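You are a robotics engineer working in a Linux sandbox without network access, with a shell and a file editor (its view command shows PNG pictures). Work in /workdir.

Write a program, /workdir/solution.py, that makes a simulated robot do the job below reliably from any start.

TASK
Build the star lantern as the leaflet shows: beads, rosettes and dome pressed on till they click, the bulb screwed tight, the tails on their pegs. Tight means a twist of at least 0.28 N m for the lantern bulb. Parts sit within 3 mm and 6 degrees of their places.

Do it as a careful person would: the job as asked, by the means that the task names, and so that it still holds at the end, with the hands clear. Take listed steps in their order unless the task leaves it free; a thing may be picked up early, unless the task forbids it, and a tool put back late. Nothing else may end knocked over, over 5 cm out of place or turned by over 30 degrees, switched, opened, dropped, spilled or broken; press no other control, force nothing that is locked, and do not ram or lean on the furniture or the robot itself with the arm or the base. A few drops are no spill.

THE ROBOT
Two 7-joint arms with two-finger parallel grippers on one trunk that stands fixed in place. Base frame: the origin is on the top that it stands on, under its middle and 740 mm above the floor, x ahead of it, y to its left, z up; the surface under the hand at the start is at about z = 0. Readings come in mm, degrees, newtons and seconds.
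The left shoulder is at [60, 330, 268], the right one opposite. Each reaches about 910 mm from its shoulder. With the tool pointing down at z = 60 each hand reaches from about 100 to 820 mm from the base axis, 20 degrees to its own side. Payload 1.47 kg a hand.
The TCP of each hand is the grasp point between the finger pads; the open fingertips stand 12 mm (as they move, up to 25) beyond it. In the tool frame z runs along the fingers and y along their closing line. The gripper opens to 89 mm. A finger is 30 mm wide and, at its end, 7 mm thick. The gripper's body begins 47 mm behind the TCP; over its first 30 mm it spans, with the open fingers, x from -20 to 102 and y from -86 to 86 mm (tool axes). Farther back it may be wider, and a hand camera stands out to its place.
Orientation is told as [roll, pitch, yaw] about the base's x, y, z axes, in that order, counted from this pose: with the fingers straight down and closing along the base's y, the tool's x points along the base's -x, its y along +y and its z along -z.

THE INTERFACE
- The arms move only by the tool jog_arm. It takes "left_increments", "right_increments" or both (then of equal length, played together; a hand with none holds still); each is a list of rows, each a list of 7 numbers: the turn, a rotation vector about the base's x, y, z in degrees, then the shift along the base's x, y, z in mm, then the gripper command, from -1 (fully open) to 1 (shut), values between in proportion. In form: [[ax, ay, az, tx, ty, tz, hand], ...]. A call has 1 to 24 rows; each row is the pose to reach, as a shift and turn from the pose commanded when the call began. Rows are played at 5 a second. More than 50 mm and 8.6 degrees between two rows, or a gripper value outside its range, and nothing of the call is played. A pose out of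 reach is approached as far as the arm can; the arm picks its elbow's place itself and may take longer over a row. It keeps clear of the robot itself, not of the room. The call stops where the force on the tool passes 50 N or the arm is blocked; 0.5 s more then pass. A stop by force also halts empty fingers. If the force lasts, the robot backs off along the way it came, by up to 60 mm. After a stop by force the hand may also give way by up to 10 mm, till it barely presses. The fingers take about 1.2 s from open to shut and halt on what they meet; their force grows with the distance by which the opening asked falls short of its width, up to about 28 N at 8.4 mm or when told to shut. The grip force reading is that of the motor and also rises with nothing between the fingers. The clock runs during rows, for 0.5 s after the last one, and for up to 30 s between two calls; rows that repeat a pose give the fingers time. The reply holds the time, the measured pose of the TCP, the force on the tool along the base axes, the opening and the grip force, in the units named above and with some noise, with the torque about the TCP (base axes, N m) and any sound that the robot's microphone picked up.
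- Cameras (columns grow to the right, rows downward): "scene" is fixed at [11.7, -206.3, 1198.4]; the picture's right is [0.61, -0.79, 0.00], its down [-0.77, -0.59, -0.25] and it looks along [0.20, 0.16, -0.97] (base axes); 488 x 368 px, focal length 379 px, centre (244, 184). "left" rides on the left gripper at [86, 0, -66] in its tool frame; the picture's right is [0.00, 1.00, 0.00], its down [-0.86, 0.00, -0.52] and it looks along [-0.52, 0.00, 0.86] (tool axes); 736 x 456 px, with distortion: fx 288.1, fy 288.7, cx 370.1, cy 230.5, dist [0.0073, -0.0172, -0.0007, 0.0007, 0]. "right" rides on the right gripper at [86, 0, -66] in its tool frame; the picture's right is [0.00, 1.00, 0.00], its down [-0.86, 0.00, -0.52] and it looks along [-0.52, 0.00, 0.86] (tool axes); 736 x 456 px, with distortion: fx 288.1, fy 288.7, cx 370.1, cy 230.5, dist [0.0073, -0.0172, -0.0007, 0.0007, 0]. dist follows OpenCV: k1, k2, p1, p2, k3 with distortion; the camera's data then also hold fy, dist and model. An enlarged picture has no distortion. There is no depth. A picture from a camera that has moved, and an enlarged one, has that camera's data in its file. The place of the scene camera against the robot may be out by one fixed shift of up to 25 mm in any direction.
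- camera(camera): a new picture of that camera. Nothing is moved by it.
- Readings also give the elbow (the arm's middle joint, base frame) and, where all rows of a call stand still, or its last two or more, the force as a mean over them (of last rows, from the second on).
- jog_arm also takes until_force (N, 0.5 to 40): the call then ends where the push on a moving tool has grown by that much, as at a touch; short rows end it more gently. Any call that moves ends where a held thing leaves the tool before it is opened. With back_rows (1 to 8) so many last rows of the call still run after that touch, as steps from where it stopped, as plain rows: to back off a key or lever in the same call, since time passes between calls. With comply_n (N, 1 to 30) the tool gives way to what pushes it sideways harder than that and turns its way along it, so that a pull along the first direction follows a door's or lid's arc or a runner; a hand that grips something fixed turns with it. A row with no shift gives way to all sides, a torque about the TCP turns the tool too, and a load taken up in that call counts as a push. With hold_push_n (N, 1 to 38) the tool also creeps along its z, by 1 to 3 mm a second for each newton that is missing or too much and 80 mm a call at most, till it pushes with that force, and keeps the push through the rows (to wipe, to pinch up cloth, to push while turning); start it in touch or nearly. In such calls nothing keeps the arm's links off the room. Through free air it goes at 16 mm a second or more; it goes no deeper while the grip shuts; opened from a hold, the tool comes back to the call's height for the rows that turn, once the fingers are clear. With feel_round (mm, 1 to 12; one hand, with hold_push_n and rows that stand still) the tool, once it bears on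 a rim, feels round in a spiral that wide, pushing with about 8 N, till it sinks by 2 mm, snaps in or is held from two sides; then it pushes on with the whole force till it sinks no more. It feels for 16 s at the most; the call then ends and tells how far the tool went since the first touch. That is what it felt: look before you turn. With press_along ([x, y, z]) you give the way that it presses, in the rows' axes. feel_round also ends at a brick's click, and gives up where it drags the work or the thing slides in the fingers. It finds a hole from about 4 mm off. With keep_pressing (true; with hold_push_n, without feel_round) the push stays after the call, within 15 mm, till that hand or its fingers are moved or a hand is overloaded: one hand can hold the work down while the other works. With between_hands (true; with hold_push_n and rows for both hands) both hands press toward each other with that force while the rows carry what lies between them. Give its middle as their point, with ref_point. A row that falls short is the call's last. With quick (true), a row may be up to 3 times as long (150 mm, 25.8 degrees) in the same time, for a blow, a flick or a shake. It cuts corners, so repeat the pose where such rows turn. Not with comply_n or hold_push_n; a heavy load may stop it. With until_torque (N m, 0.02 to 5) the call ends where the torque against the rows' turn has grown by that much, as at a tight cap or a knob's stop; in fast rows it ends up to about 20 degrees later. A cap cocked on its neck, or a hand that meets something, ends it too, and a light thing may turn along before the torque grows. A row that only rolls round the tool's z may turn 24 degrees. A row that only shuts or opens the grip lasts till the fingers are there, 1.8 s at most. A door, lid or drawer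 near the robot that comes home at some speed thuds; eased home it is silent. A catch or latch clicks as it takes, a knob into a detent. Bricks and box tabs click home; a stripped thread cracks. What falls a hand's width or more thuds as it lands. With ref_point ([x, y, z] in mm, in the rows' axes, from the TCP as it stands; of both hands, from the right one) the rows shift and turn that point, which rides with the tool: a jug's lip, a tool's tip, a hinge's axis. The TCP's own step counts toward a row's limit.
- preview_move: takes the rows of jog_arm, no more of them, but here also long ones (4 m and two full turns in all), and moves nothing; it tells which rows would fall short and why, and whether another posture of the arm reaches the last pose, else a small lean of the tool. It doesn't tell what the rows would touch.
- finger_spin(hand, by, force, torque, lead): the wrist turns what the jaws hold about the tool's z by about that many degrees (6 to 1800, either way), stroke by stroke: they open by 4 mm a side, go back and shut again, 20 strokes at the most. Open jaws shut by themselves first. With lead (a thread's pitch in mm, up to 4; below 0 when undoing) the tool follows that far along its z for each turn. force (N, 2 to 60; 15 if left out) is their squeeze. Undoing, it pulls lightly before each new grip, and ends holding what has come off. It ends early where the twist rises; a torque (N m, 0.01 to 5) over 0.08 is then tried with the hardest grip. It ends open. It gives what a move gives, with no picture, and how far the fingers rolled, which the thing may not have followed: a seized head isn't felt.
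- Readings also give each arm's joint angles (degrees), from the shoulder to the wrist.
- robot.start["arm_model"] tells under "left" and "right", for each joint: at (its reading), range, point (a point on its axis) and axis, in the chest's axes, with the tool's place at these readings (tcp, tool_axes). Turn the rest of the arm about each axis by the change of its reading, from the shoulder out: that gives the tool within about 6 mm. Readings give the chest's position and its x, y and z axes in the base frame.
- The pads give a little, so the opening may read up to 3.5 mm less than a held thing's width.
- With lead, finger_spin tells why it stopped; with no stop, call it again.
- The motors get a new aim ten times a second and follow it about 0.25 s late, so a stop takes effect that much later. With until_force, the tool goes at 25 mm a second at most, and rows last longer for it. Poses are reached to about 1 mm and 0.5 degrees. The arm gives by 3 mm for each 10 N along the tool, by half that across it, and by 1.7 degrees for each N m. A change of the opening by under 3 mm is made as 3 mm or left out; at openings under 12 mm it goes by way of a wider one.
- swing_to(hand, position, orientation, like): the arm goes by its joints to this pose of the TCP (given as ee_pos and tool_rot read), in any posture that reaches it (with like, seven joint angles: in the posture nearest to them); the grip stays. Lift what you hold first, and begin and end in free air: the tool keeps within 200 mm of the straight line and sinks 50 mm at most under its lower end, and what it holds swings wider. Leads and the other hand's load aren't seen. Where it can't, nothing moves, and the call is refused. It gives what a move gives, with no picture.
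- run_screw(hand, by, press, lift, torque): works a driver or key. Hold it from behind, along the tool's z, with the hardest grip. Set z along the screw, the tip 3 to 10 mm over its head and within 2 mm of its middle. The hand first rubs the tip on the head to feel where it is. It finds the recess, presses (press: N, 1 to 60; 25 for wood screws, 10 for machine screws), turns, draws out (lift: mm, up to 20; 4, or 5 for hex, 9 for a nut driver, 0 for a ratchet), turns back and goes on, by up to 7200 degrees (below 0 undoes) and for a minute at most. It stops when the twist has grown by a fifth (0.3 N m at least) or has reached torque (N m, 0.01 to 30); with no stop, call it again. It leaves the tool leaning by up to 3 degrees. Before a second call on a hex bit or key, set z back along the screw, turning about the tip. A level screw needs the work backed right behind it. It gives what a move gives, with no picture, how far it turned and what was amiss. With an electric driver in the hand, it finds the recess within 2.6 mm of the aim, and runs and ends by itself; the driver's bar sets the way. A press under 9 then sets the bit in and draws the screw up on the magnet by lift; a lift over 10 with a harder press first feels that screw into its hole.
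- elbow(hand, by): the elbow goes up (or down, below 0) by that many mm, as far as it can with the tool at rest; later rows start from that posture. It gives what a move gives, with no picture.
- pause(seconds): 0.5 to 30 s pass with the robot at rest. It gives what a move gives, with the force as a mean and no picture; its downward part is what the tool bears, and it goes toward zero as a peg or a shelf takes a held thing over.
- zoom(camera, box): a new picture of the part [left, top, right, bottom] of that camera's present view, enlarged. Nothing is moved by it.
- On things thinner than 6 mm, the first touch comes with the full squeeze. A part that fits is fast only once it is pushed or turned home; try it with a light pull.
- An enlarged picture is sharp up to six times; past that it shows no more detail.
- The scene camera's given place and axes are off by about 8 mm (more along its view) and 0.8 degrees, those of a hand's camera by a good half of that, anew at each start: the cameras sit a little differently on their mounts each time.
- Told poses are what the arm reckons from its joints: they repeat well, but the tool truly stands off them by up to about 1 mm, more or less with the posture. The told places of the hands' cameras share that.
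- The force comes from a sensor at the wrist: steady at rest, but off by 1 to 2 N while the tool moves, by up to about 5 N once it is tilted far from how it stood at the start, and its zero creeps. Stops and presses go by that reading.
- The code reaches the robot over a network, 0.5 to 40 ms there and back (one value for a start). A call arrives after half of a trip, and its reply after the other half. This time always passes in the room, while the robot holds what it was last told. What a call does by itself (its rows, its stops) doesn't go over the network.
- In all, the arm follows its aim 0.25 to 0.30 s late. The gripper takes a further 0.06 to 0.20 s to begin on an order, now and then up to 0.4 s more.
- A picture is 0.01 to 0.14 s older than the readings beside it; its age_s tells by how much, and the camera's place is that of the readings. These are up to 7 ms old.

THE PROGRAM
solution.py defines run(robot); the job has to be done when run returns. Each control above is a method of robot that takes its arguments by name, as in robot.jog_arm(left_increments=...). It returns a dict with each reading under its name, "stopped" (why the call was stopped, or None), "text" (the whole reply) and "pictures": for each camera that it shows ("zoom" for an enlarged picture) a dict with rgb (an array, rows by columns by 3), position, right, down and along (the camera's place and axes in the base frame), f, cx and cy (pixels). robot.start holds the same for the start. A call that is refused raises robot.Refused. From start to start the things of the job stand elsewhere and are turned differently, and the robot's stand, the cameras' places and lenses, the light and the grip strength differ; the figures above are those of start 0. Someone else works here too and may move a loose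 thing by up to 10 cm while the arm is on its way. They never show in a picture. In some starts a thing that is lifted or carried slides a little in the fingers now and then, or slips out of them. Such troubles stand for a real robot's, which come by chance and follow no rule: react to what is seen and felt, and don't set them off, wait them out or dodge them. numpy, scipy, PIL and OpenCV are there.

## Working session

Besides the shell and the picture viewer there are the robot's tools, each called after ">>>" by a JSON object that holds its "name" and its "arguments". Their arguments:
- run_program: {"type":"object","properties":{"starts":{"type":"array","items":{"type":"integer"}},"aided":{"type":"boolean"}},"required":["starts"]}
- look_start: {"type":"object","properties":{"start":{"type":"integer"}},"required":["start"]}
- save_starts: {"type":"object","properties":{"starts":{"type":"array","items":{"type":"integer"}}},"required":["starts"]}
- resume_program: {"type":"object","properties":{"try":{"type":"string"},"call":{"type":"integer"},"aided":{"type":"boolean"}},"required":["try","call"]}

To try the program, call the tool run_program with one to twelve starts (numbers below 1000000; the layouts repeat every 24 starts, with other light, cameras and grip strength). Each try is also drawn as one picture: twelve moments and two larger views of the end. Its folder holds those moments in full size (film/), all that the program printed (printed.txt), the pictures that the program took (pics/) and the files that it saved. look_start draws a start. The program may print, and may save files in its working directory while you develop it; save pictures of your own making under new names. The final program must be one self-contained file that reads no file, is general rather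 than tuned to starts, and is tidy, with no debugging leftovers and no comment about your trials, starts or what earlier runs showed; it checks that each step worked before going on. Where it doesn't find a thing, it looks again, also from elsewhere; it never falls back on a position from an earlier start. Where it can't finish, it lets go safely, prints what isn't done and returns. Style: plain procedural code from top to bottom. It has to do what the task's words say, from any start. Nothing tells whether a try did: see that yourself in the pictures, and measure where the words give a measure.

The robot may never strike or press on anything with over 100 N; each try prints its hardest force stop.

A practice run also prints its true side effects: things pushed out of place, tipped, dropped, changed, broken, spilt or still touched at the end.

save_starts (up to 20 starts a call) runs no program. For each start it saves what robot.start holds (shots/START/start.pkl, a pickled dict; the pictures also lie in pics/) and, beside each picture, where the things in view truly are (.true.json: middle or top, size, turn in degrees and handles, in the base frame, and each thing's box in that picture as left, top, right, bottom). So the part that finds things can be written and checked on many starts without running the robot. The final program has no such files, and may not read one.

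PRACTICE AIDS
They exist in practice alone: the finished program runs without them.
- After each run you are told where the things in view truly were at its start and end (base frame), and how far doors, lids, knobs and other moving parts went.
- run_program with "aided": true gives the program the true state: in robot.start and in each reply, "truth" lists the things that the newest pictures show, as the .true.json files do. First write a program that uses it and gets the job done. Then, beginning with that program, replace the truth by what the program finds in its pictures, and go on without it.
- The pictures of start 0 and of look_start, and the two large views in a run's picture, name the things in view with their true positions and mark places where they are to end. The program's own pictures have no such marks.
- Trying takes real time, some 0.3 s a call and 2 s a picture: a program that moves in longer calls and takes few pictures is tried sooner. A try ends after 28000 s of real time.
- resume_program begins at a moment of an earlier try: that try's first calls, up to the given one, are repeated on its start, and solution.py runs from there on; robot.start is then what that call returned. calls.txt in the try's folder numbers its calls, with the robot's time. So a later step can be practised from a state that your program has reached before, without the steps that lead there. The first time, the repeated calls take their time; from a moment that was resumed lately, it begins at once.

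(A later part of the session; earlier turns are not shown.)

```bash
cd /workdir && cat src/10_head.py src/20_kit.py src/30_pics.py src/40_fit.py
```

```text
"""Builds the star lantern: points, beads, collar, rosettes, bulb, dome and tails, in the leaflet's order.

Lengths are in mm and angles in degrees; a pose is a 4 x 4 matrix in the base frame. All that the
program has found out so far is kept in one dict, `job`.
"""
import itertools

import cv2
import numpy as np
from numpy.linalg import inv, norm
from scipy.ndimage import binary_fill_holes, gaussian_filter1d
from scipy.optimize import least_squares
from scipy.spatial.transform import Rotation


# ---------------------------------------------------------------- poses

def pose(x=0.0, y=0.0, z=0.0, yaw=0.0, pitch=0.0, roll=0.0):
    T = np.eye(4)
    T[:3, :3] = Rotation.from_euler("xyz", [roll, pitch, yaw], degrees=True).as_matrix()
    T[:3, 3] = x, y, z
    return T


def from_vector(v):
    """The pose of a shift v[:3] and a rotation vector v[3:6]."""
    T = np.eye(4)
    T[:3, :3] = cv2.Rodrigues(np.radians(np.array(v[3:6], float)))[0]
    T[:3, 3] = v[:3]
    return T


def to_vector(T):
    return np.r_[T[:3, 3], Rotation.from_matrix(T[:3, :3]).as_rotvec(degrees=True)]


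def apply(T, points):
    return np.asarray(points, float) @ T[:3, :3].T + T[:3, 3]


def raised(T, by):
    T = T.copy()
    T[2, 3] += by
    return T


def at_height(T, z):
    return raised(T, z - T[2, 3])


def apart(A, B):
    return norm((A - B)[:2, 3])


def heading(v):
    return np.degrees(np.arctan2(v[1], v[0]))


def tilt(T):
    return np.degrees(np.arccos(np.clip(T[2, 2], -1, 1)))


def level(T):
    return pose(*T[:3, 3], heading(T[:, 0]))


def wrap(angle):
    return (angle + 180) % 360 - 180


def circle(angles):
    a = np.radians(angles)
    return np.stack([np.cos(a), np.sin(a), 0 * a], -1)


# ---------------------------------------------------------------- the kit

def lathe(*profile):
    """Corners of a round body, from (radius, height) pairs."""
    return np.vstack([r * circle(np.arange(0, 360, 7.5)) + [0, 0, z] for r, z in profile])


def slab(low, high, *half):
    """Corners of a flat body, from (x, half width) pairs."""
    return np.array([[x, s * y, z] for x, y in half for s in (1, -1) for z in (low, high)], float)


# Each thing is a union of convex bodies, with its origin on its underside where it is gripped.
BODIES = {
    "point": [slab(0, 8, (-41.6, 20), (-27.7, 30.4), (52.5, 3.55)), slab(8, 19, (-17.5, 6), (16.5, 6))],
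    "bead": [lathe((9.1, 0), (9.25, 1), (9.25, 12), (6.95, 15.45), (0, 17))],
    "collar": [lathe((49, 0), (49, 3.1)), lathe((25, 3.1), (25, 18))],
    "rosette": [lathe((17, 0), (16.6, 12), (13.2, 14.9), (0, 18))],
    "bulb": [lathe((11, 15), (13.5, 18), (13.5, 35), (11, 42), (5, 46)), lathe((4, 0), (6.75, 3), (6.75, 15))],
    "dome": [lathe((23.6, 10), (25.5, 22), (24.5, 36), (16.5, 47), (8, 51.2)), lathe((23.55, 0), (23.6, 10))],
    "tail": [slab(0, 9.3, (-16, 10), (16, 10)), slab(0, 13.5, (16, 8), (30, 8)), slab(0, 5.5, (30, 8.7), (90, 17.85))],
}
BULB_TOP = lathe((13.5, 28), (13.5, 35), (11, 42), (5, 46))      # lower down the glass takes the table's colour
TAIL_UNDERSIDE = np.array([[x, y, 0] for x in range(-16, 93, 4)
                           for y in np.linspace(-1, 1, 7) * np.interp(x, [30, 90], [10, 18])])
HOLES = {"point": [(-32, 8, 3.77), (30, 8, 3.77)], "tail": [(-7, 9.3, 3.78), (7, 9.3, 3.78)],
         "collar": [(0, 18, 19.75)]}        # x, z, radius
COUNTS = {"point": 5, "bead": 5, "collar": 1, "rosette": 5, "bulb": 1, "dome": 1, "tail": 2}
ROUND = ("bead", "collar", "rosette", "bulb", "dome")
CLICKING = ("bead", "rosette", "dome")
# The least and most hue and the least saturation of each colour.
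COLOURS = {"point": (-14, 15, 0.2), "bead": (38, 64, 0.55), "collar": (200, 250, 0.17), "rosette": (68, 168, 0.2),
           "dome": (17, 37, 0.76), "tail": (-70, -16, 0.17), "gold": (5, 64, 0.66), "wood": (12, 40, 0.1)}
# Where each kind is gripped: how far along its x, how high the fingertips stay, and its width there.
GRIPS = {"point": (0, 10.5, 12), "bead": (0, 2.5, 19), "collar": (0, 5.5, 50), "rosette": (0, 2.5, 34),
         "bulb": (0, 19, 27), "dome": (0, 14, 51), "tail": (4, 2, 20)}
# The places on the frame, and the height at which a part on its way down first meets its peg.
SEATS = {"point": [pose(yaw=90 + 72 * k) @ pose(73, 0, 6) for k in range(5)],
         "bead": [pose(yaw=90 + 72 * k) @ pose(103, 0, 14) for k in range(5)],
         "collar": [pose(z=14)],
         "rosette": [pose(yaw=126 + 72 * k) @ pose(97, 0, 6) for k in range(5)],
         "bulb": [pose(z=25.5)],
         "dome": [pose(z=33)],
         "tail": [pose(x, -129.3, 6, -90) for x in (-80, 80)]}
ENTRIES = {"point": 22, "bead": 22, "collar": 41, "rosette": 15, "bulb": 41, "dome": 73, "tail": 20}
# How far over its seat a part may rest once it is on its peg, before it is pressed or screwed home.
RESTS = {"point": 2.5, "bead": 3.5, "collar": 2.5, "rosette": 3.5, "bulb": 10.5, "dome": 4, "tail": 2.5}


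def corners_of(kind):
    return np.vstack(BODIES[kind])


def radius_of(kind):
    return norm(corners_of(kind)[:, :2], axis=1).max()


def height_of(kind):
    return corners_of(kind)[:, 2].max()


def frame_edges():
    """Points on the edges of the frame's flat top and their outward normals; its tabs point along -y."""
    points, normals = [], []

    def arc(centre, radius, angles, side):
        points.append(centre + np.reshape(radius, (-1, 1)) * circle(angles))
        normals.append(side * circle(angles))

    def line(a, b, normal, count):
        points.append(np.linspace(a, b, count))
        normals.append(np.tile(normal, (count, 1)))

    def rim(radius, angles, side):
        arc(0, radius * np.cos(np.radians(4.5)) / np.cos(np.radians(angles % 9 - 4.5)), angles, side)

    angles = np.arange(0, 360, 1.5)
    rim(136.87, angles[abs(abs(angles - 270) - 36) > 9], 1)
    for k in range(10):
        a = 90 + 36 * k
        out = circle(a)
        rim(127.13, a + np.arange(6, 31, 1.5), -1)
        arc(0, 49.55, a + np.arange(13, 24, 2.5), 1)
        for s in (1, -1):
            side = circle(a + 90 * s)
            for r0, r1, half, count in [(54, 84, 4.68, 10), (110, 123, 4.68, 6)] if k % 2 else [(54, 123, 7.68, 20)]:
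                line(r0 * out + half * side, r1 * out + half * side, side, count)
            if k % 2:
                arc(97 * out, 10.83, a + s * np.arange(45, 136, 18), 1)
    for s in (1, -1):
        line([s * 90.7, -108, 0], [s * 90.7, -139, 0], [s, 0, 0], 10)
        line([s * 69.2, -123, 0], [s * 69.2, -139, 0], [-s, 0, 0], 6)
        line([s * 72, -142.7, 0], [s * 88, -142.7, 0], [0, -1, 0], 6)
    return np.vstack(points) + [0, 0, 6], np.vstack(normals)


FRAME_POINTS, FRAME_NORMALS = frame_edges()
FRAME_BODIES = [lathe((137, 6)), lathe((19, 41))]
FRAME_BODIES += [apply(pose(x, -130, 0, 90), slab(0, z, (-h, w), (h, w)))
                 for x in (-80, 80) for z, h, w in ((6, 13, 11), (20, 10, 3))]
FRAME_BODIES += [lathe((3.5, z)) + r * circle(a + 72 * k) for k in range(5) for r, a, z in ((103, 90, 23), (97, 126, 15))]


# ---------------------------------------------------------------- pictures

DOWN = np.diag([-1.0, 1.0, -1.0, 1.0])      # the tool with its fingers straight down
MOUNT = pose(86.5, 0, -66, pitch=-31.15) @ pose(yaw=90)      # a hand's camera in its tool frame, as built


def finger_length(width):
    """How far the fingertips stand beyond the TCP at this opening."""
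    return np.interp(width, [0, 11, 22, 35.5, 53.6, 71.6, 89], [24.2, 25, 25, 24.1, 22, 18.3, 12.1])


def prepared(pic, hand, width, white=1):
    """A picture with its told pose, its colour cast and the place of the fingers in it."""
    pic = dict(pic, hand=hand, width=width, white=white, shape=pic["rgb"].shape[:2], told=np.eye(4), masks={})
    pic["told"][:3, :3] = Rotation.from_matrix(np.array([pic["right"], pic["down"], pic["along"]]).T).as_matrix()
    pic["told"][:3, 3] = pic["position"]
    tip, half = finger_length(width), width / 2
    sections = [(0, 0), (7, 0), (7, 20), (0, 20)], [(0, 19), (14, 19), (14, 50), (0, 50)], [(0, 38), (22, 38), (60, 80), (0, 80)]
    fingers = [[[x, s * (half + y), tip - z] for x in (-14.5, 14.5) for y, z in section]
               for s in (1, -1) for section in sections]
    pic["fingers"] = [apply(inv(MOUNT), finger) for finger in fingers]
    return pic


def colours(pic):
    return pic["rgb"] / np.float32(255 * pic["white"])


def light(pic):
    return cv2.pow(colours(pic), 2.2)


def camera_pose(job, pic):
    return pic["told"] @ job["fix"][pic["hand"]]


def pixels(pic, points):
    """Where points, given in the camera's frame, show in the picture."""
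    depth = np.maximum(points[..., 2], 1)
    x, y = points[..., 0] / depth, points[..., 1] / depth
    if "dist" in pic:
        k1, k2, p1, p2, k3 = pic["dist"]
        r = np.minimum(x * x + y * y, 3)
        gain, near = 1 + k1 * r + k2 * r ** 2 + k3 * r ** 3, r < 3
        x, y = (x * gain + near * (2 * p1 * x * y + p2 * (r + 2 * x * x)),
                y * gain + near * (2 * p2 * x * y + p1 * (r + 2 * y * y)))
    return np.stack([pic["cx"] - 0.5 + pic["f"] * x, pic["cy"] - 0.5 + pic.get("fy", pic["f"]) * y], -1)


def point_at(job, pic, uv, height):
    """The point at this height that shows at pixel uv."""
    ray = np.array([0.0, 0.0, 1.0])
    for _ in range(6):
        ray[:2] += (uv - pixels(pic, 100 * ray)) / pic["f"]
    eye = camera_pose(job, pic)
    ray = eye[:3, :3] @ ray
    return eye[:3, 3] + ray * (height - eye[2, 3]) / min(ray[2], -0.01)


def sample(image, uv, outside=0.0):
    """The image's values at the pixels uv (rows by columns by 2, or a plain list)."""
    grid = np.clip(uv, -50, 5000).astype(np.float32)
    if grid.ndim == 2:
        return sample(image, grid[None], outside)[0]
    return cv2.remap(np.asarray(image, np.float32), grid, None, cv2.INTER_LINEAR, borderValue=outside)


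def disc(radius):
    return cv2.getStructuringElement(cv2.MORPH_ELLIPSE, (2 * radius + 1, 2 * radius + 1))


def grown(mask, by):
    return cv2.dilate(np.uint8(mask), disc(by)) > 0


def bridged(mask, by):
    return ~grown(~grown(mask, by), by)


def shadow(pic, bodies, M):
    """The pixels covered by convex bodies at the pose M in the camera's frame."""
    mask = np.zeros(pic["shape"], np.uint8)
    for body in bodies:
        corners = apply(M, body)
        corners = corners[corners[:, 2] > 10]
        if len(corners) > 2:
            hull = cv2.convexHull(np.round(np.clip(pixels(pic, corners), -4000, 4000) * 4).astype(np.int32))
            cv2.fillConvexPoly(mask, hull, 1, shift=2)
    return mask > 0


def finger_mask(job, pic):
    return grown(shadow(pic, pic["fingers"], inv(job["fix"][pic["hand"]])), 3 + int(pic["f"] / 400))


def colour_mask(pic, kind):
    """The pixels that have this kind's colour."""
    if kind not in pic["masks"]:
        pic["masks"][kind] = new_colour_mask(pic, kind)
    return pic["masks"][kind]


def new_colour_mask(pic, kind):
    hue, sat, val = cv2.split(cv2.cvtColor(cv2.GaussianBlur(colours(pic), (0, 0), 0.8), cv2.COLOR_RGB2HSV))
    if kind == "bulb":
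        around = cv2.medianBlur(np.uint8(255 * sat), min(int(pic["f"] / 2.5), 254) | 1) / 255
        return colour_mask(pic, "frame") | ((sat < 0.6 * around.clip(0, 0.45)) & (val > 0.12))
    if kind == "frame":
        blue = cv2.GaussianBlur(light(pic)[..., 2], (0, 0), 0.8)
        size = int(pic["f"] / 5) | 1
        ground = cv2.morphologyEx(blue, cv2.MORPH_OPEN, np.ones((size, size), np.uint8))
        return (sat < 0.26) & (val > 0.22) & ((blue > 1.9 * ground) | (sat < 0.1))
    if kind == "paper":
        return bridged((sat < 0.22) & (val > 0.2), 8)
    if kind == "clutter":
        around = cv2.medianBlur(np.uint8(255 * val.clip(0, 1)), 41) / 255
        odd = ~colour_mask(pic, "wood") | colour_mask(pic, "paper") | colour_mask(pic, "dome") | (val < 0.72 * around)
        return grown(bridged(odd, 8), 1)
    low, high, saturation = COLOURS[kind]
    mask = ((hue - low) % 360 < high - low) & (sat > saturation) & (sat * val > 0.03)
    if kind in ("point", "tail"):
        count, labels = cv2.connectedComponents(np.uint8(bridged(mask | colour_mask(pic, "gold"), 2)))
        share = np.bincount(labels[mask], minlength=count) / np.bincount(labels.ravel(), minlength=count).clip(1)
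        return (share > 0.4)[labels] & (labels > 0)
    return mask


# ---------------------------------------------------------------- fitting shapes to pictures

def outline(pic, kind, M):
    """Points of a thing that lie on its outline or round its holes, and the edge's normals there in the picture."""
    hulls = []
    for body in BODIES[kind]:
        uv = pixels(pic, apply(M, body))
        order = cv2.convexHull(uv.astype(np.float32), returnPoints=False)[:, 0]
        order = np.r_[order, order[0]]
        sides = np.diff(uv[order], axis=0)
        lengths = norm(sides, axis=1) + 1e-9
        hulls.append((body[order], uv[order[:-1]], sides[:, ::-1] * [1, -1] / lengths[:, None], lengths))
    step = sum(hull[3].sum() for hull in hulls) / 180
    points, normals = [], []
    for corners, _, outward, lengths in hulls:
        ends = np.r_[0, np.cumsum(lengths)]
        along = np.arange(step / 2, ends[-1], step)
        own = np.stack([np.interp(along, ends, corners[:, k]) for k in range(3)], -1)
        uv, free = pixels(pic, apply(M, own)), np.ones(len(own), bool)
        for other, starts, others_outward, _ in hulls:
            if other is not corners:
                free &= ((uv[:, None] - starts) * others_outward).sum(2).max(1) > 2
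        points.append(own[free])
        normals.append(outward[np.searchsorted(ends, along) - 1][free])
    ring = circle(np.arange(0, 360, 15))
    for x, z, radius in HOLES.get(kind, []) if inv(M)[2, 3] > 40 else []:
        points.append(radius * ring + [x, 0, z])
        normals.append(flat_normals(pic, M, points[-1], ring))
    return np.vstack(points), np.vstack(normals)


def flat_normals(pic, M, points, normals):
    """The normals in the picture of edges that lie level in a thing."""
    uv = pixels(pic, apply(M, points))
    across = (pixels(pic, apply(M, points + 0.1 * np.cross(normals, [0, 0, 1]))) - uv)[:, ::-1] * [1, -1]
    return across / (norm(across, axis=1)[:, None] + 1e-9)


def find_edges(image, seen, uv, normals, reach):
    """Along each normal, the offset to the best edge within reach: a drop in a grey image, any change in colours.

    Returns the offsets, where an edge was found, and where one could have been seen.
    """
    steps = np.arange(-reach - 3, reach + 3.01, 1 / 3)
    grid = uv[:, None] + normals[:, None] * steps[:, None]
    along = normals[:, None, ::-1] * [1, -1]
    profile = sum(sample(image, grid + k * along) for k in (-1.2, 0, 1.2)) / 3
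    slope = 3 * gaussian_filter1d(profile, 2.2, axis=1, order=1)
    slope, level = (norm(slope, axis=2), norm(profile, axis=2)) if image.ndim == 3 else (-slope, profile)
    before, here, after = slope[:, 8:-10], slope[:, 9:-9], slope[:, 10:-8]
    usable = sample(seen, grid[:, 9:-9]) > 0.99
    peaks = usable & (here > before) & (here >= after) & (here > 0.04 * level[:, 9:-9] + 0.001)
    best = (peaks * here * (1 - 0.6 * abs(steps[9:-9]) / reach)).argmax(1)
    a, b, c, found = (values[np.arange(len(uv)), best] for values in (before, here, after, peaks))
    return steps[9:-9][best] + (a - c) / np.where(found, a - 2 * b + c, 1) / 6, found, sample(seen, uv) > 0.99


def pull(pic, start, v, leeway, points, normals, offsets, tolerance):
    """Changes v so that the points, at the pose start @ from_vector(v), move by their offsets along their normals.

    `leeway` tells how far each entry of v is expected to be from zero.
    """
    def across(w):
        return (pixels(pic, apply(start @ from_vector(w), points)) * normals).sum(1)

    goal = across(v) + offsets
    noise = 0.06 * np.sqrt(len(points)) * pic["f"] / norm(start[:3, 3])
    slopes = np.stack([(across(v + 0.01 * e) - across(v)) / 0.01 for e in np.eye(6)], 1)
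    stiffness = np.diag(1 / np.square(leeway))
    for width in (3 * tolerance, 2 * tolerance, tolerance, tolerance):
        miss = goal - across(v)
        weighted = slopes.T / (1 + (miss / width) ** 2) ** 2 / noise ** 2
        v = v + np.linalg.solve(weighted @ slopes + stiffness, weighted @ miss - stiffness @ v)
    return v


def seated_things(job, frame):
    return [{"kind": kind, "pose": frame @ SEATS[kind][seat]} for kind, seat in job["seated"]]


def in_sight(job, pic, things=()):
    """The pixels hidden neither by the fingers nor by these things, and not at the picture's border."""
    seen = ~finger_mask(job, pic)
    to_camera = inv(camera_pose(job, pic))
    for thing in things:
        seen &= ~grown(shadow(pic, BODIES[thing["kind"]], to_camera @ thing["pose"]), 4)
    seen[:5] = seen[-5:] = seen[:, :5] = seen[:, -5:] = False
    return seen.astype(np.float32)


def search_outline(pic, seen, kind, start, rest, v, reach):
    """Of the changes within `reach` of v, the one that lays a thing's outline on the most edges.

    The thing's pose in the camera's frame is start @ from_vector(v) @ rest.
    """
    points, normals = (rows[::2] for rows in outline(pic, kind, start @ from_vector(v) @ rest))
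    blur = max(1.0, max(reach[:3]) / 14 * pic["f"] / norm(start[:3, 3]))
    image = cv2.GaussianBlur(np.log(light(pic) + 0.004), (0, 0), blur)
    slopes = [blur * slope * seen[..., None] for slope in np.gradient(image, axis=(1, 0))]
    steps = [np.linspace(-r, r, count) if r else [0] for r, count in zip(reach, [21] * 3 + [9] * 3)]
    shifts, tried = np.array(list(itertools.product(*steps[:3]))), []
    for turn in itertools.product(*steps[3:]):
        turned = apply(from_vector(v + [0, 0, 0, *turn]) @ rest, points)
        uv = pixels(pic, apply(start, turned + shifts[:, None]))
        across = norm(sum(sample(slope, uv) * n[:, None] for slope, n in zip(slopes, normals.T)), axis=2)
        scores = np.tanh(across / 0.2).mean(1) - 0.02 * norm(shifts, axis=1) / max(reach[:3]) - 0.002 * norm(turn)
        tried.append((scores.max(), v + [*shifts[scores.argmax()], *turn]))
    return max(tried, key=lambda entry: entry[0])[1]


def fit_part(job, pic, kind, guess, reach, leeway, axes=None):
    """The pose of a thing near the guess, and the share of its outline that matches.

    `reach` tells how far to search and `leeway` how far to trust the guess, as shifts along and turns about the
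    axes of the pose `axes`, or of the base.
    """
    eye, seen, image = camera_pose(job, pic), in_sight(job, pic), light(pic)
    middle = np.eye(4) if axes is None else axes.copy()
    middle[:3, 3] = apply(guess, [0, 0, height_of(kind) / 2])
    start, rest = inv(eye) @ middle, inv(middle) @ guess
    scale, v = pic["f"] / norm(start[:3, 3]), np.zeros(6)
    for share in (1, 0.3) if any(reach) else ():
        v = search_outline(pic, seen, kind, start, rest, v, share * np.array(reach))
    for span in (max(3.0, 0.8 * scale), max(3.0, 0.5 * scale), 2.5, 2.5):
        M = start @ from_vector(v) @ rest
        points, normals = outline(pic, kind, M)
        offsets, found, visible = find_edges(image, seen, pixels(pic, apply(M, points)), normals, span)
        if found.sum() < 15:
            return guess, 0.0
        v = pull(pic, start, v, leeway, apply(rest, points[found]), normals[found], offsets[found], span / 2)
    match = (found & visible & (abs(offsets) < max(1.0, 0.25 * scale))).sum() / max(visible.sum(), 40)
    return middle @ from_vector(v) @ rest, match


def fit_resting(job, pic, kind, guess, reach):
    """Fits a thing that can only have shifted, by up to `reach`, and turned a little on what it rests on."""
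    turn = 0 if kind in ROUND and abs(guess[2, 2]) > 0.99 else 8
    return fit_part(job, pic, kind, guess, [reach, reach, 0, 0, 0, min(turn, reach)], [9, 9, 0.01, 0.01, 0.01, turn + 0.01])


def fit_frame(job, pic, guess, leeway, reach=4.0):
    """The frame's pose as this picture shows it, and the share of its visible edges that match."""
    seen, image = in_sight(job, pic, seated_things(job, guess) + job["load"]), light(pic) @ np.float32([0.1, 0.3, 0.6])
    start, v = inv(camera_pose(job, pic)) @ guess, np.zeros(6)
    scale = pic["f"] / norm(start[:3, 3])
    for share in (1, 1, 0.5, 0.25, 0, 0):
        M, span = start @ from_vector(v), max(2.0, scale * reach * share)
        normals = flat_normals(pic, M, FRAME_POINTS, FRAME_NORMALS)
        offsets, found, visible = find_edges(image, seen, pixels(pic, apply(M, FRAME_POINTS)), normals, span)
        if found.sum() < 50:
            return guess, 0.0
        v = pull(pic, start, v, leeway, FRAME_POINTS[found], normals[found], offsets[found], span / 2.5)
    return guess @ from_vector(v), (found & visible & (abs(offsets) < 0.7)).sum() / max(visible.sum(), 120)
```

```bash
cd /workdir && cat src/45_find.py src/50_room.py src/60_move.py
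```

```text
# ---------------------------------------------------------------- finding things

def find_frame(job, pic):
    """The frame's pose wherever it is in the picture, and how well it matches."""
    x, y = np.meshgrid(np.arange(-100, 900, 3), np.arange(-900, 900, 3), indexing="ij")
    uv = pixels(pic, apply(inv(camera_pose(job, pic)), np.stack([x, y, 0 * x + 6], -1)))
    white = sample(colour_mask(pic, "frame"), uv)
    radius = np.hypot(*np.mgrid[-150:151:3, -150:151:3])
    ring = (abs(radius - 132) < 5) * 2.0 - (abs(radius - 132) < 10)
    best = cv2.filter2D(white, -1, ring, borderType=cv2.BORDER_CONSTANT).argmax()
    guesses = [pose(x.flat[best], y.flat[best], 0, yaw) for yaw in range(0, 36, 2)]
    spokes = np.vstack([r * circle(np.arange(18, 360, 36)) for r in range(55, 125, 5)])
    guess = max(guesses, key=lambda T: sample(white, (apply(T, spokes)[:, 1::-1] + [900, 100]) / 3).sum())
    return max((fit_frame(job, pic, guess @ pose(yaw=turn), [8, 8, 5, 0.7, 0.7, 4], 6)
                for turn in range(0, 360, 36)), key=lambda fit: fit[1])


def middle_of(mask):
    return np.argwhere(mask).mean(0)[::-1]


def match_blob(job, pic, kind, blob, seen):
    """The upright pose at which a thing covers a patch of pixels best, and the overlap."""
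    bodies = [BULB_TOP] if kind == "bulb" else BODIES[kind]
    to_camera, corners = inv(camera_pose(job, pic)), np.vstack(bodies)
    middle = (corners.max(0) + corners.min(0)) / 2
    aim = point_at(job, pic, middle_of(blob), middle[2])
    tried = []
    for yaw in [0] if kind in ROUND else range(0, 360, 10):
        T = pose(*aim, yaw) @ pose(*-middle)
        for _ in range(3):
            cover = shadow(pic, bodies, to_camera @ T) & seen
            tried.append((T, (cover & blob).sum() / (cover | blob).sum()))
            if tried[-1][1] < 0.3:
                break
            T = pose(*aim - point_at(job, pic, middle_of(cover), middle[2])) @ T
    return max(tried, key=lambda entry: entry[1])


def find_things(job, pic, kind, known):
    """The upright loose things of this kind that the picture shows besides the known ones."""
    seen, eye = in_sight(job, pic, seated_things(job, job["frame"]) + known) > 0, camera_pose(job, pic)
    ground = colour_mask(pic, "wood")
    count, labels, boxes, middles = cv2.connectedComponentsWithStats(np.uint8(colour_mask(pic, kind) & seen))
    found = []
    for k in np.flatnonzero(boxes[1:, 4] > 40) + 1:
        place = point_at(job, pic, middles[k], 10)
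        if norm(place - eye[:3, 3]) > 800:
            continue
        if not 0.3 < boxes[k, 4] / max(1, shadow(pic, BODIES[kind], inv(eye) @ pose(*place[:2])).sum()) < 2.5:
            continue
        left, top = (boxes[k, :2] - boxes[k, 2:4].max()).clip(0)
        right, bottom = boxes[k, :2] + 2 * boxes[k, 2:4].max()
        window = np.s_[top:bottom, left:right]
        part = dict(pic, shape=seen[window].shape, cx=pic["cx"] - left, cy=pic["cy"] - top)
        blob = binary_fill_holes(labels[window] == k)
        around = grown(blob, 8) & ~grown(blob, 3) & seen[window]
        if ground[window][around].sum() < 0.5 * around.sum():
            continue
        T, overlap = match_blob(job, part, kind, blob, seen[window])
        if overlap > 0.5:
            T, match = fit_resting(job, pic, kind, T, 0 if kind in ROUND else 6)
            shown = sample(seen, pixels(pic, apply(inv(eye) @ T, outline(pic, kind, inv(eye) @ T)[0]))).mean()
            steep = eye[2, 3] / norm(place - eye[:3, 3])
            found.append({"kind": kind, "pose": T, "score": overlap * match * shown * steep ** 0.5})
    return found


def bare(job, pic, thing):
    """Whether the picture shows bare table where this thing should be."""
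    middle = apply(inv(camera_pose(job, pic)) @ thing["pose"], [BODIES[thing["kind"]][0].mean(0)])
    return norm(middle) < 700 and sample(~colour_mask(pic, "clutter"), pixels(pic, middle))[0] > 0.5


def note_things(job, pics, known=()):
    """Brings the list of loose parts up to date: keeps the surest ones, as many as are needed besides the known ones."""
    loose = []
    for kind in COUNTS:
        wanted, groups = len(open_seats(job, kind)) - sum(thing["kind"] == kind for thing in known), []
        fresh = [thing for pic in pics if wanted for thing in find_things(job, pic, kind, list(known))]
        for thing in sorted(fresh, key=lambda thing: -thing["score"]) + loose_things(job, kind):
            group = next((g for g in groups if apart(g["pose"], thing["pose"]) < min(radius_of(kind) + 8, 35)), None)
            doubts = sum(bare(job, pic, thing) for pic in pics)
            if group:
                group["score"] += thing["score"]
            elif not doubts or any(thing is new for new in fresh):
                groups.append(dict(thing, score=thing["score"] - 0.4 * doubts))
        loose += sorted((group for group in groups if group["score"] > 0.25), key=lambda group: -group["score"])[:wanted]
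    job["loose"] = loose


def loose_things(job, kind):
    return [thing for thing in job["loose"] if thing["kind"] == kind]


def open_seats(job, kind):
    return [seat for seat in range(COUNTS[kind]) if (kind, seat) not in job["seated"]]


def colour_share(job, pic, kind, T):
    """How much of a part at T has the right colour in the picture."""
    bodies = [BULB_TOP] if kind == "bulb" else BODIES[kind]
    cover = shadow(pic, bodies, inv(camera_pose(job, pic)) @ T) & (in_sight(job, pic) > 0)
    return colour_mask(pic, kind)[cover].sum() / max(cover.sum(), 30)


# ---------------------------------------------------------------- the room to move in

CELL = 2.5
CORNER = np.array([-150.0, -1100.0])
GRID = np.stack(np.meshgrid(np.arange(440), np.arange(880), indexing="ij"), -1) * CELL + CORNER
SHOULDERS = {"left": np.array([60.0, 330.0, 268.0]), "right": np.array([60.0, -330.0, 268.0])}
SIDES = {"left": 1, "right": -1}
WRIST = 246.6       # from the TCP
FEET = np.array([[*at[:2], 55] for at in SHOULDERS.values()])
MARGINS = (0, 2.5, 7.5, 20)
ROBOT_BODIES = [lathe((35, 0), (35, 400))] + [lathe((64, 0), (64, 400)) + at * [1, 1, 0] for at in SHOULDERS.values()]


def find_leaflet(job, pics):
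    """The middle of the leaflet's foot: where its outline has the most paper inside and the least outside."""
    def border(by):
        t = np.linspace(-1, 1, 12)[:, None]
        square = np.vstack([[0, 0, s] + t * [0, 1, 0] for s in (1, -1)] + [[0, s, 0] + t * [0, 0, 1] for s in (1, -1)])
        return apply(pose(pitch=30), square * [0, 212 + by, 151 + by] + [0, 0, 151])

    best = pose(500)
    for step, counts in ((25, (12, 32, 1)), (8, (4, 4, 4)), (3, (3, 3, 2))):
        guesses = [best @ from_vector([step * i, step * j, 0, 0, 0, step * k / 3])
                   for i, j, k in itertools.product(*(range(-n, n + 1) for n in counts))]
        points = np.array([apply(T, np.vstack([border(-1.5 * step), border(1.5 * step)])) for T in guesses])
        scores = 0
        for pic in pics:
            paper = (2 * colour_mask(pic, "paper") - 1) * in_sight(job, pic)
            inside, outside = np.hsplit(sample(paper, pixels(pic, apply(inv(camera_pose(job, pic)), points))), 2)
            scores += ((inside > 0.5) & (outside < -0.5)).sum(1) - (inside < -0.5).sum(1)
        best = guesses[scores.argmax()]
    return best


def map_clutter(job, pics):
    """The heights of the leaflet and of all else that most pictures show as neither bare table nor a known thing."""
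    cells, levels = GRID[::2, ::2], (4, 12, 20, 30, 42)
    heights, standing = np.zeros(cells.shape[:2], np.float32), np.ones(cells.shape[:2], bool)
    votes = dict.fromkeys(levels, 0)
    for pic in pics:
        to_camera = inv(camera_pose(job, pic))
        unknown = colour_mask(pic, "clutter") & ~grown(shadow(pic, known_bodies(job), to_camera), 6)
        vote = (unknown - 0.7) * in_sight(job, pic)
        for z in levels:
            votes[z] += sample(vote, pixels(pic, apply(to_camera, np.dstack([cells, heights + z]))))
    for z in levels:
        standing = (votes[z] >= 0) & grown(standing, 2)
        heights[standing] = z + 6
    heights = cv2.resize(heights, GRID.shape[1::-1], interpolation=cv2.INTER_NEAREST)
    behind, aside, _ = np.moveaxis(apply(inv(find_leaflet(job, pics)), np.dstack([GRID, heights])), 2, 0)
    return np.maximum(heights, np.float32((behind + 5) * 1.73 * (behind < 160) * (abs(aside) < 215)))


def bodies_of(things):
    return [apply(thing["pose"], body) for thing in things for body in BODIES[thing["kind"]]]


def known_bodies(job, without=None):
    """The robot's feet, the lantern and the loose parts; one of these parts, or "lantern", may be left out."""
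    bodies = ROBOT_BODIES + bodies_of(thing for thing in job["loose"] if thing is not without)
    if job["frame"] is not None and without != "lantern":
        bodies += [apply(job["frame"], body) for body in FRAME_BODIES] + bodies_of(seated_things(job, job["frame"]))
    return bodies


def footprint(corners):
    """The cells of the map under a convex body."""
    cells = np.zeros(GRID.shape[:2], np.uint8)
    hull = cv2.convexHull(np.int32(np.round((corners[:, 1::-1] - CORNER[::-1]) / CELL * 4)))
    return cv2.fillConvexPoly(cells, hull, 1, shift=2) > 0


def height_maps(job, without=None):
    """How high things stand over each cell of the table, once for each of the MARGINS kept round them."""
    heights = job["clutter"].copy()
    for body in bodies_of(thing for thing in job["loose"] if thing is without):
        heights[grown(footprint(body), 4)] = 0
    for body in known_bodies(job, without):
        np.maximum(heights, body[:, 2].max(), out=heights, where=footprint(body))
    return [cv2.dilate(heights, disc(int(margin / CELL))) for margin in MARGINS]


def clearance(heights, points):
    """The least height of these points over the map; below 0 where one of them is inside something."""
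    i, j = np.round((points[..., :2].reshape(-1, 2) - CORNER) / CELL).astype(int).T
    return (points[..., 2].ravel() - heights[i.clip(0, len(heights) - 1), j.clip(0, heights.shape[1] - 1)]).min()


def hand_points(width):
    """Points on the underside of a hand at this opening, in the hand's frame."""
    tip = finger_length(width)
    fingers = [[x, s * (width / 2 + y), z - tip] for x in np.linspace(-15, 15, 7) for s in (1, -1)
               for y, z in ((0, 0), (3.5, 0), (7, 0), (14, 19), (22, 38), (35, 55))]
    body = [[x, y, 47] for x in np.linspace(-102, 20, 7) for y in np.linspace(-1, 1, 9) * max(70, width / 2 + 42)]
    return np.vstack([fingers, body, lathe((50, 130), (55, 230))[::4], [120, 0, WRIST]])


def crowding(maps, points):
    """What it costs to put these points where they are: 100 and more if they hit something."""
    depths = np.clip([-clearance(heights, points) for heights in maps], 0, [400, 30, 30, 30])
    return sum(weight * (1 + depth / 20) for weight, depth in zip((100, 20, 6, 1.5), depths) if depth > 0)


def foot_gap(points):
    """How far these points of a hand stay out of the rounded zones at the arms' feet, which the robot won't enter."""
    return norm(np.minimum(points[:, None] - FEET, [np.inf, np.inf, 0]), axis=2).min() - 85


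def jaw_width(kind, T):
    """How wide the fingers open round a part at T; only wide open do they get close to an arm's foot."""
    return 89 if foot_gap(apply(T, [[0, 0, 0]]) + [0, 0, 55]) < 9 else GRIPS[kind][2] + 13


def doorstep(H, points):
    """Where the hand comes down to reach H: there, or as far along the fingers' gap as an arm's foot makes it."""
    steps = (pose(*step * np.cross(H[:3, 1], [0, 0, 1])) @ H for step in sorted(range(-48, 49, 4), key=abs))
    return next((S for S in steps if foot_gap(apply(raised(S, 55), points)) > 4), H)


def other(hand):
    return "left" if hand == "right" else "right"


def arm_state(hand, H):
    """The wrist's bearing, distance and height from the shoulder, and the hand's twist against that bearing."""
    wrist = apply(H, [0, 0, WRIST]) - SHOULDERS[hand]
    return np.array([heading(wrist), norm(wrist[:2]), wrist[2], (heading(H[:, 1]) - 90 - heading(wrist)) % 360])


def arm_joints(hand, H):
    """The joints' angles for this pose, elbow up; of the hand's lean only what is in the arm's plane counts."""
    bearing, out, up, twist = arm_state(hand, H)
    span, upper, fore = np.hypot(out - 76, up), 297.7, 351.2
    at_shoulder = np.degrees(np.arccos((upper ** 2 + span ** 2 - fore ** 2) / (2 * upper * span)))
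    at_elbow = np.degrees(np.arccos((upper ** 2 + fore ** 2 - span ** 2) / (2 * upper * fore)))
    shoulder, elbow = 79.8 - heading([out - 76, up]) - at_shoulder, 202.9 - at_elbow
    wrist = 180 - shoulder - elbow + heading([H[2, 2], H[:3, 2] @ circle(bearing)])
    return np.array([-SIDES[hand] * bearing, shoulder, 0, elbow, 0, wrist, SIDES[hand] * (twist - 180)])


def reach_margin(hand, H):
    """How far this pose of the hand is inside the arm's range; below 0 if it is outside."""
    bearing, out, up, twist = arm_state(hand, H)
    beside = norm((apply(H, [[0, 0, WRIST], [-95, 0, 66]]) - SHOULDERS[other(hand)])[:, :2], axis=1)
    return min(out - 208, 630 - np.hypot(out - 76, up), 168 - abs(twist - 180), *beside - [215, 155],
               3 * (SIDES[hand] * bearing + (87 if out > 240 else 100)), 135 - SIDES[hand] * bearing)


def way_between(hand, A, B, tuck):
    """Poses from A to B at height 0, round the shoulder and within the wrist's range, drawn in by `tuck` halfway."""
    ends = np.array([arm_state(hand, H) for H in (A, B)])
    wrists = ends[:, 1:2] * circle(ends[:, 0])
    leans = np.array([to_vector(pose(yaw=-end[0] - end[3]) @ H)[3:] for end, H in zip(ends, (A, B))])
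    count = int(max(norm(wrists[1] - wrists[0]) / 30, abs(ends[1] - ends[0])[[0, 3]].max() / 7)) + 2
    way = []
    for share in np.linspace(0, 1, count):
        weights = np.array([1 - share, share])
        bearing, _, _, twist = weights @ ends
        out = max(norm(weights @ wrists) - tuck * np.sqrt(4 * weights.prod()), min(215, *ends[:, 1]))
        H = pose(*SHOULDERS[hand] + out * circle(bearing), bearing + twist) @ from_vector([0, 0, 0, *weights @ leans])
        way.append(at_height(H @ pose(z=-WRIST), 0))
    return way


def best_way(maps, hand, A, B, points):
    """The way from A to B on which these points of the hand and its load need the least height, and that height."""
    options = []
    for tuck in (0, 50, 110, 200):
        way = way_between(hand, A, B, tuck)
        swept = np.array([apply(H, points) for H in way])
        beside = [-clearance(maps[-1], swept[k]) for k in (0, -1)]
        height = 12 - clearance(maps[-1 if max(beside) < 150 else 0], swept)
        options.append((max(height, min(A[2, 3], B[2, 3])) + tuck / 4, way, height))
    return min(options, key=lambda option: option[0])[1:]


# ---------------------------------------------------------------- moving and looking

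def command(job, control, **arguments):
    """Calls one of the robot's controls and keeps its readings. Returns why it stopped, if it did."""
    job["read"] = getattr(job["robot"], control)(**arguments)
    job["clicks"] += any(line.startswith("heard") and "snap" in line for line in job["read"]["text"].splitlines())
    return job["read"]["stopped"]


def hand_pose(job, hand):
    """The hand's frame has its origin at the TCP, z up from the fingers and the camera toward -x."""
    roll, pitch, yaw = job["read"][hand + "_tool_rot"]
    return pose(*job["read"][hand + "_ee_pos"], yaw, pitch, roll)


def opening(job, hand):
    return job["read"][hand + "_width"]


def is_at(job, hand, H):
    miss = to_vector(inv(H) @ hand_pose(job, hand))
    return norm(miss[:3]) < 6 and norm(miss[3:]) < 3


def move(job, hand, goals, width=None, step=40.0, **options):
    """Takes the hand through these poses, with the fingers asked to this width. Returns why it stopped, if it did."""
    if width is not None:
        job["grip"][hand] = float(np.clip(1 - 2 * width / 89, -1, 1))
    way = [hand_pose(job, hand)]
    for goal in goals:
        last = way[-1]
        change = to_vector(inv(last) @ goal)
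        count = int(max(norm(change[:3]) / step, norm(change[3:]) / min(step, 8))) + 1
        way += [last @ from_vector(change * k / count) for k in range(1, count + 1)]
    way.append(way[-1])
    for first in range(1, len(way), 24):
        here = way[first - 1]
        if not is_at(job, hand, here):
            return "out of reach"
        rows = [[*to_vector(H @ inv(here))[3:].tolist(), *(H - here)[:3, 3].tolist(), job["grip"][hand]]
                for H in way[first:first + 24]]
        if command(job, "jog_arm", **{hand + "_increments": rows}, **options):
            break
    return job["read"]["stopped"]


def set_fingers(job, hand, width):
    move(job, hand, [hand_pose(job, hand)] * 2, width)


def rise(job, hand, by, width=None):
    return move(job, hand, [raised(hand_pose(job, hand), by)], width, step=25)


def polar(hand, bearing, out, z, twist=180):
    """The upright hand at this place round its shoulder; at a twist of 180 the camera is outermost."""
    return pose(*(SHOULDERS[hand] + out * circle(bearing))[:2], z, bearing + twist)


def swing(job, hand, H):
    """Swings the arm to this upright pose of the hand, elbow up. Returns whether it went."""
    try:
        return not command(job, "swing_to", hand=hand, position=H[:3, 3].tolist(), like=arm_joints(hand, H).tolist(),
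                           orientation=[0, 0, float(heading(H[:, 0]))])
    except job["robot"].Refused:
        return False


def travel(job, hand, goal, width=None):
    """Takes the hand and its load up over what is in the way, across and down. Returns whether it got there."""
    here = hand_pose(job, hand)
    points = [apply(load["held"], corners_of(load["kind"])) for load in job["load"]] or [hand_points(30)]
    way, height = best_way(height_maps(job), hand, here, goal, np.vstack(points + [hand_points(opening(job, hand))]))
    heights = np.linspace(here[2, 3], goal[2, 3], len(way)).clip(min(height, 360))
    stopped = move(job, hand, [*map(at_height, way, heights), goal], width, step=20 if job["load"] else 40)
    return not stopped and is_at(job, hand, goal)


def aloft(hand, H):
    """An upright pose in free air near H, from which the arm can swing."""
    bearing, out, _, twist = arm_state(hand, H)
    return polar(hand, bearing, np.clip(out, 225, 450), np.clip(H[2, 3], 190, 330), np.clip(twist, 12, 348))


def go(job, hand, goal, width=89):
    """Takes the empty hand to the goal; a long way is swung, which also sets the elbow upright again."""
    here = hand_pose(job, hand)
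    turn = arm_state(hand, goal)[0] - arm_state(hand, here)[0]
    if abs(turn) / 2 + abs(job["read"][hand + "_joint angles"][2]) > 20:
        if is_at(job, hand, aloft(hand, here)) or travel(job, hand, aloft(hand, here), width):
            swing(job, hand, aloft(hand, goal))
    if (is_at(job, hand, goal) and abs(opening(job, hand) - width) < 4) or travel(job, hand, goal, width):
        return True
    job["barred"].append((hand, goal))
    return False


def park(job, hand):
    rest = polar(hand, 70 * SIDES[hand], 330, 330)
    return is_at(job, hand, rest) or go(job, hand, rest)


def photo(job, hand):
    pic = job["robot"].camera(camera=hand)["pictures"][hand]
    return prepared(pic, hand, opening(job, hand), job["white"][hand])


def close_up(job, pic, points):
    """An enlarged picture of these points, from where the wide picture was just taken."""
    hand = pic["hand"]
    uv = pixels(pic, apply(inv(camera_pose(job, pic)), points))
    size = np.array(pic["shape"][::-1])
    box = size * np.clip(((1.25 * np.ptp(uv, axis=0) + 50) / size).max(), 0.2, 0.9)
    corner = np.clip((uv.min(0) + uv.max(0) - box) / 2, 0, size - box)
    reply = job["robot"].zoom(camera=hand, box=[int(v) for v in (*corner, *corner + box)])
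    return prepared(reply["pictures"]["zoom"], hand, opening(job, hand), job["white"][hand])


def viewpoints(job, hand, target, distance, least_slant):
    """Up to three poses from which this hand's camera sees the target from different sides."""
    maps, points, views, chosen = height_maps(job), hand_points(89), [], []
    for yaw, (pitch, slant) in itertools.product(range(0, 360, 15), ((0, least_slant), (-10, 35), (-25, 50), (15, 10))):
        eye = apply(pose(*target, yaw, -slant), [0, 0, distance])
        H = pose(*eye, yaw, pitch) @ pose(*-(DOWN @ MOUNT)[:3, 3])
        if reach_margin(hand, H) > 5 and not crowding(maps, apply(raised(H, -15), points)):
            views.append((abs(arm_state(hand, H)[3] - 180) / 100 + abs(pitch), H))
    for _, H in sorted(views, key=lambda view: view[0]):
        if len(chosen) < 3 and all(norm(to_vector(inv(H) @ earlier)[3:]) > 80 for earlier in chosen):
            chosen.append(H)
    return sorted(chosen, key=lambda H: arm_state(hand, H)[3])


def pictures_of(job, target, distance, slant=30, hands=SIDES):
    """Pictures of a place from several sides, taken one by one by the hand that sees it best."""
    views = {hand: viewpoints(job, hand, target, distance, slant) for hand in hands}
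    hand = min(hands, key=lambda hand: (-len(views[hand]), abs(norm(target - SHOULDERS[hand]) - 450)))
    for H in views[hand]:
        if park(job, other(hand)) and go(job, hand, H):
            yield photo(job, hand)
```

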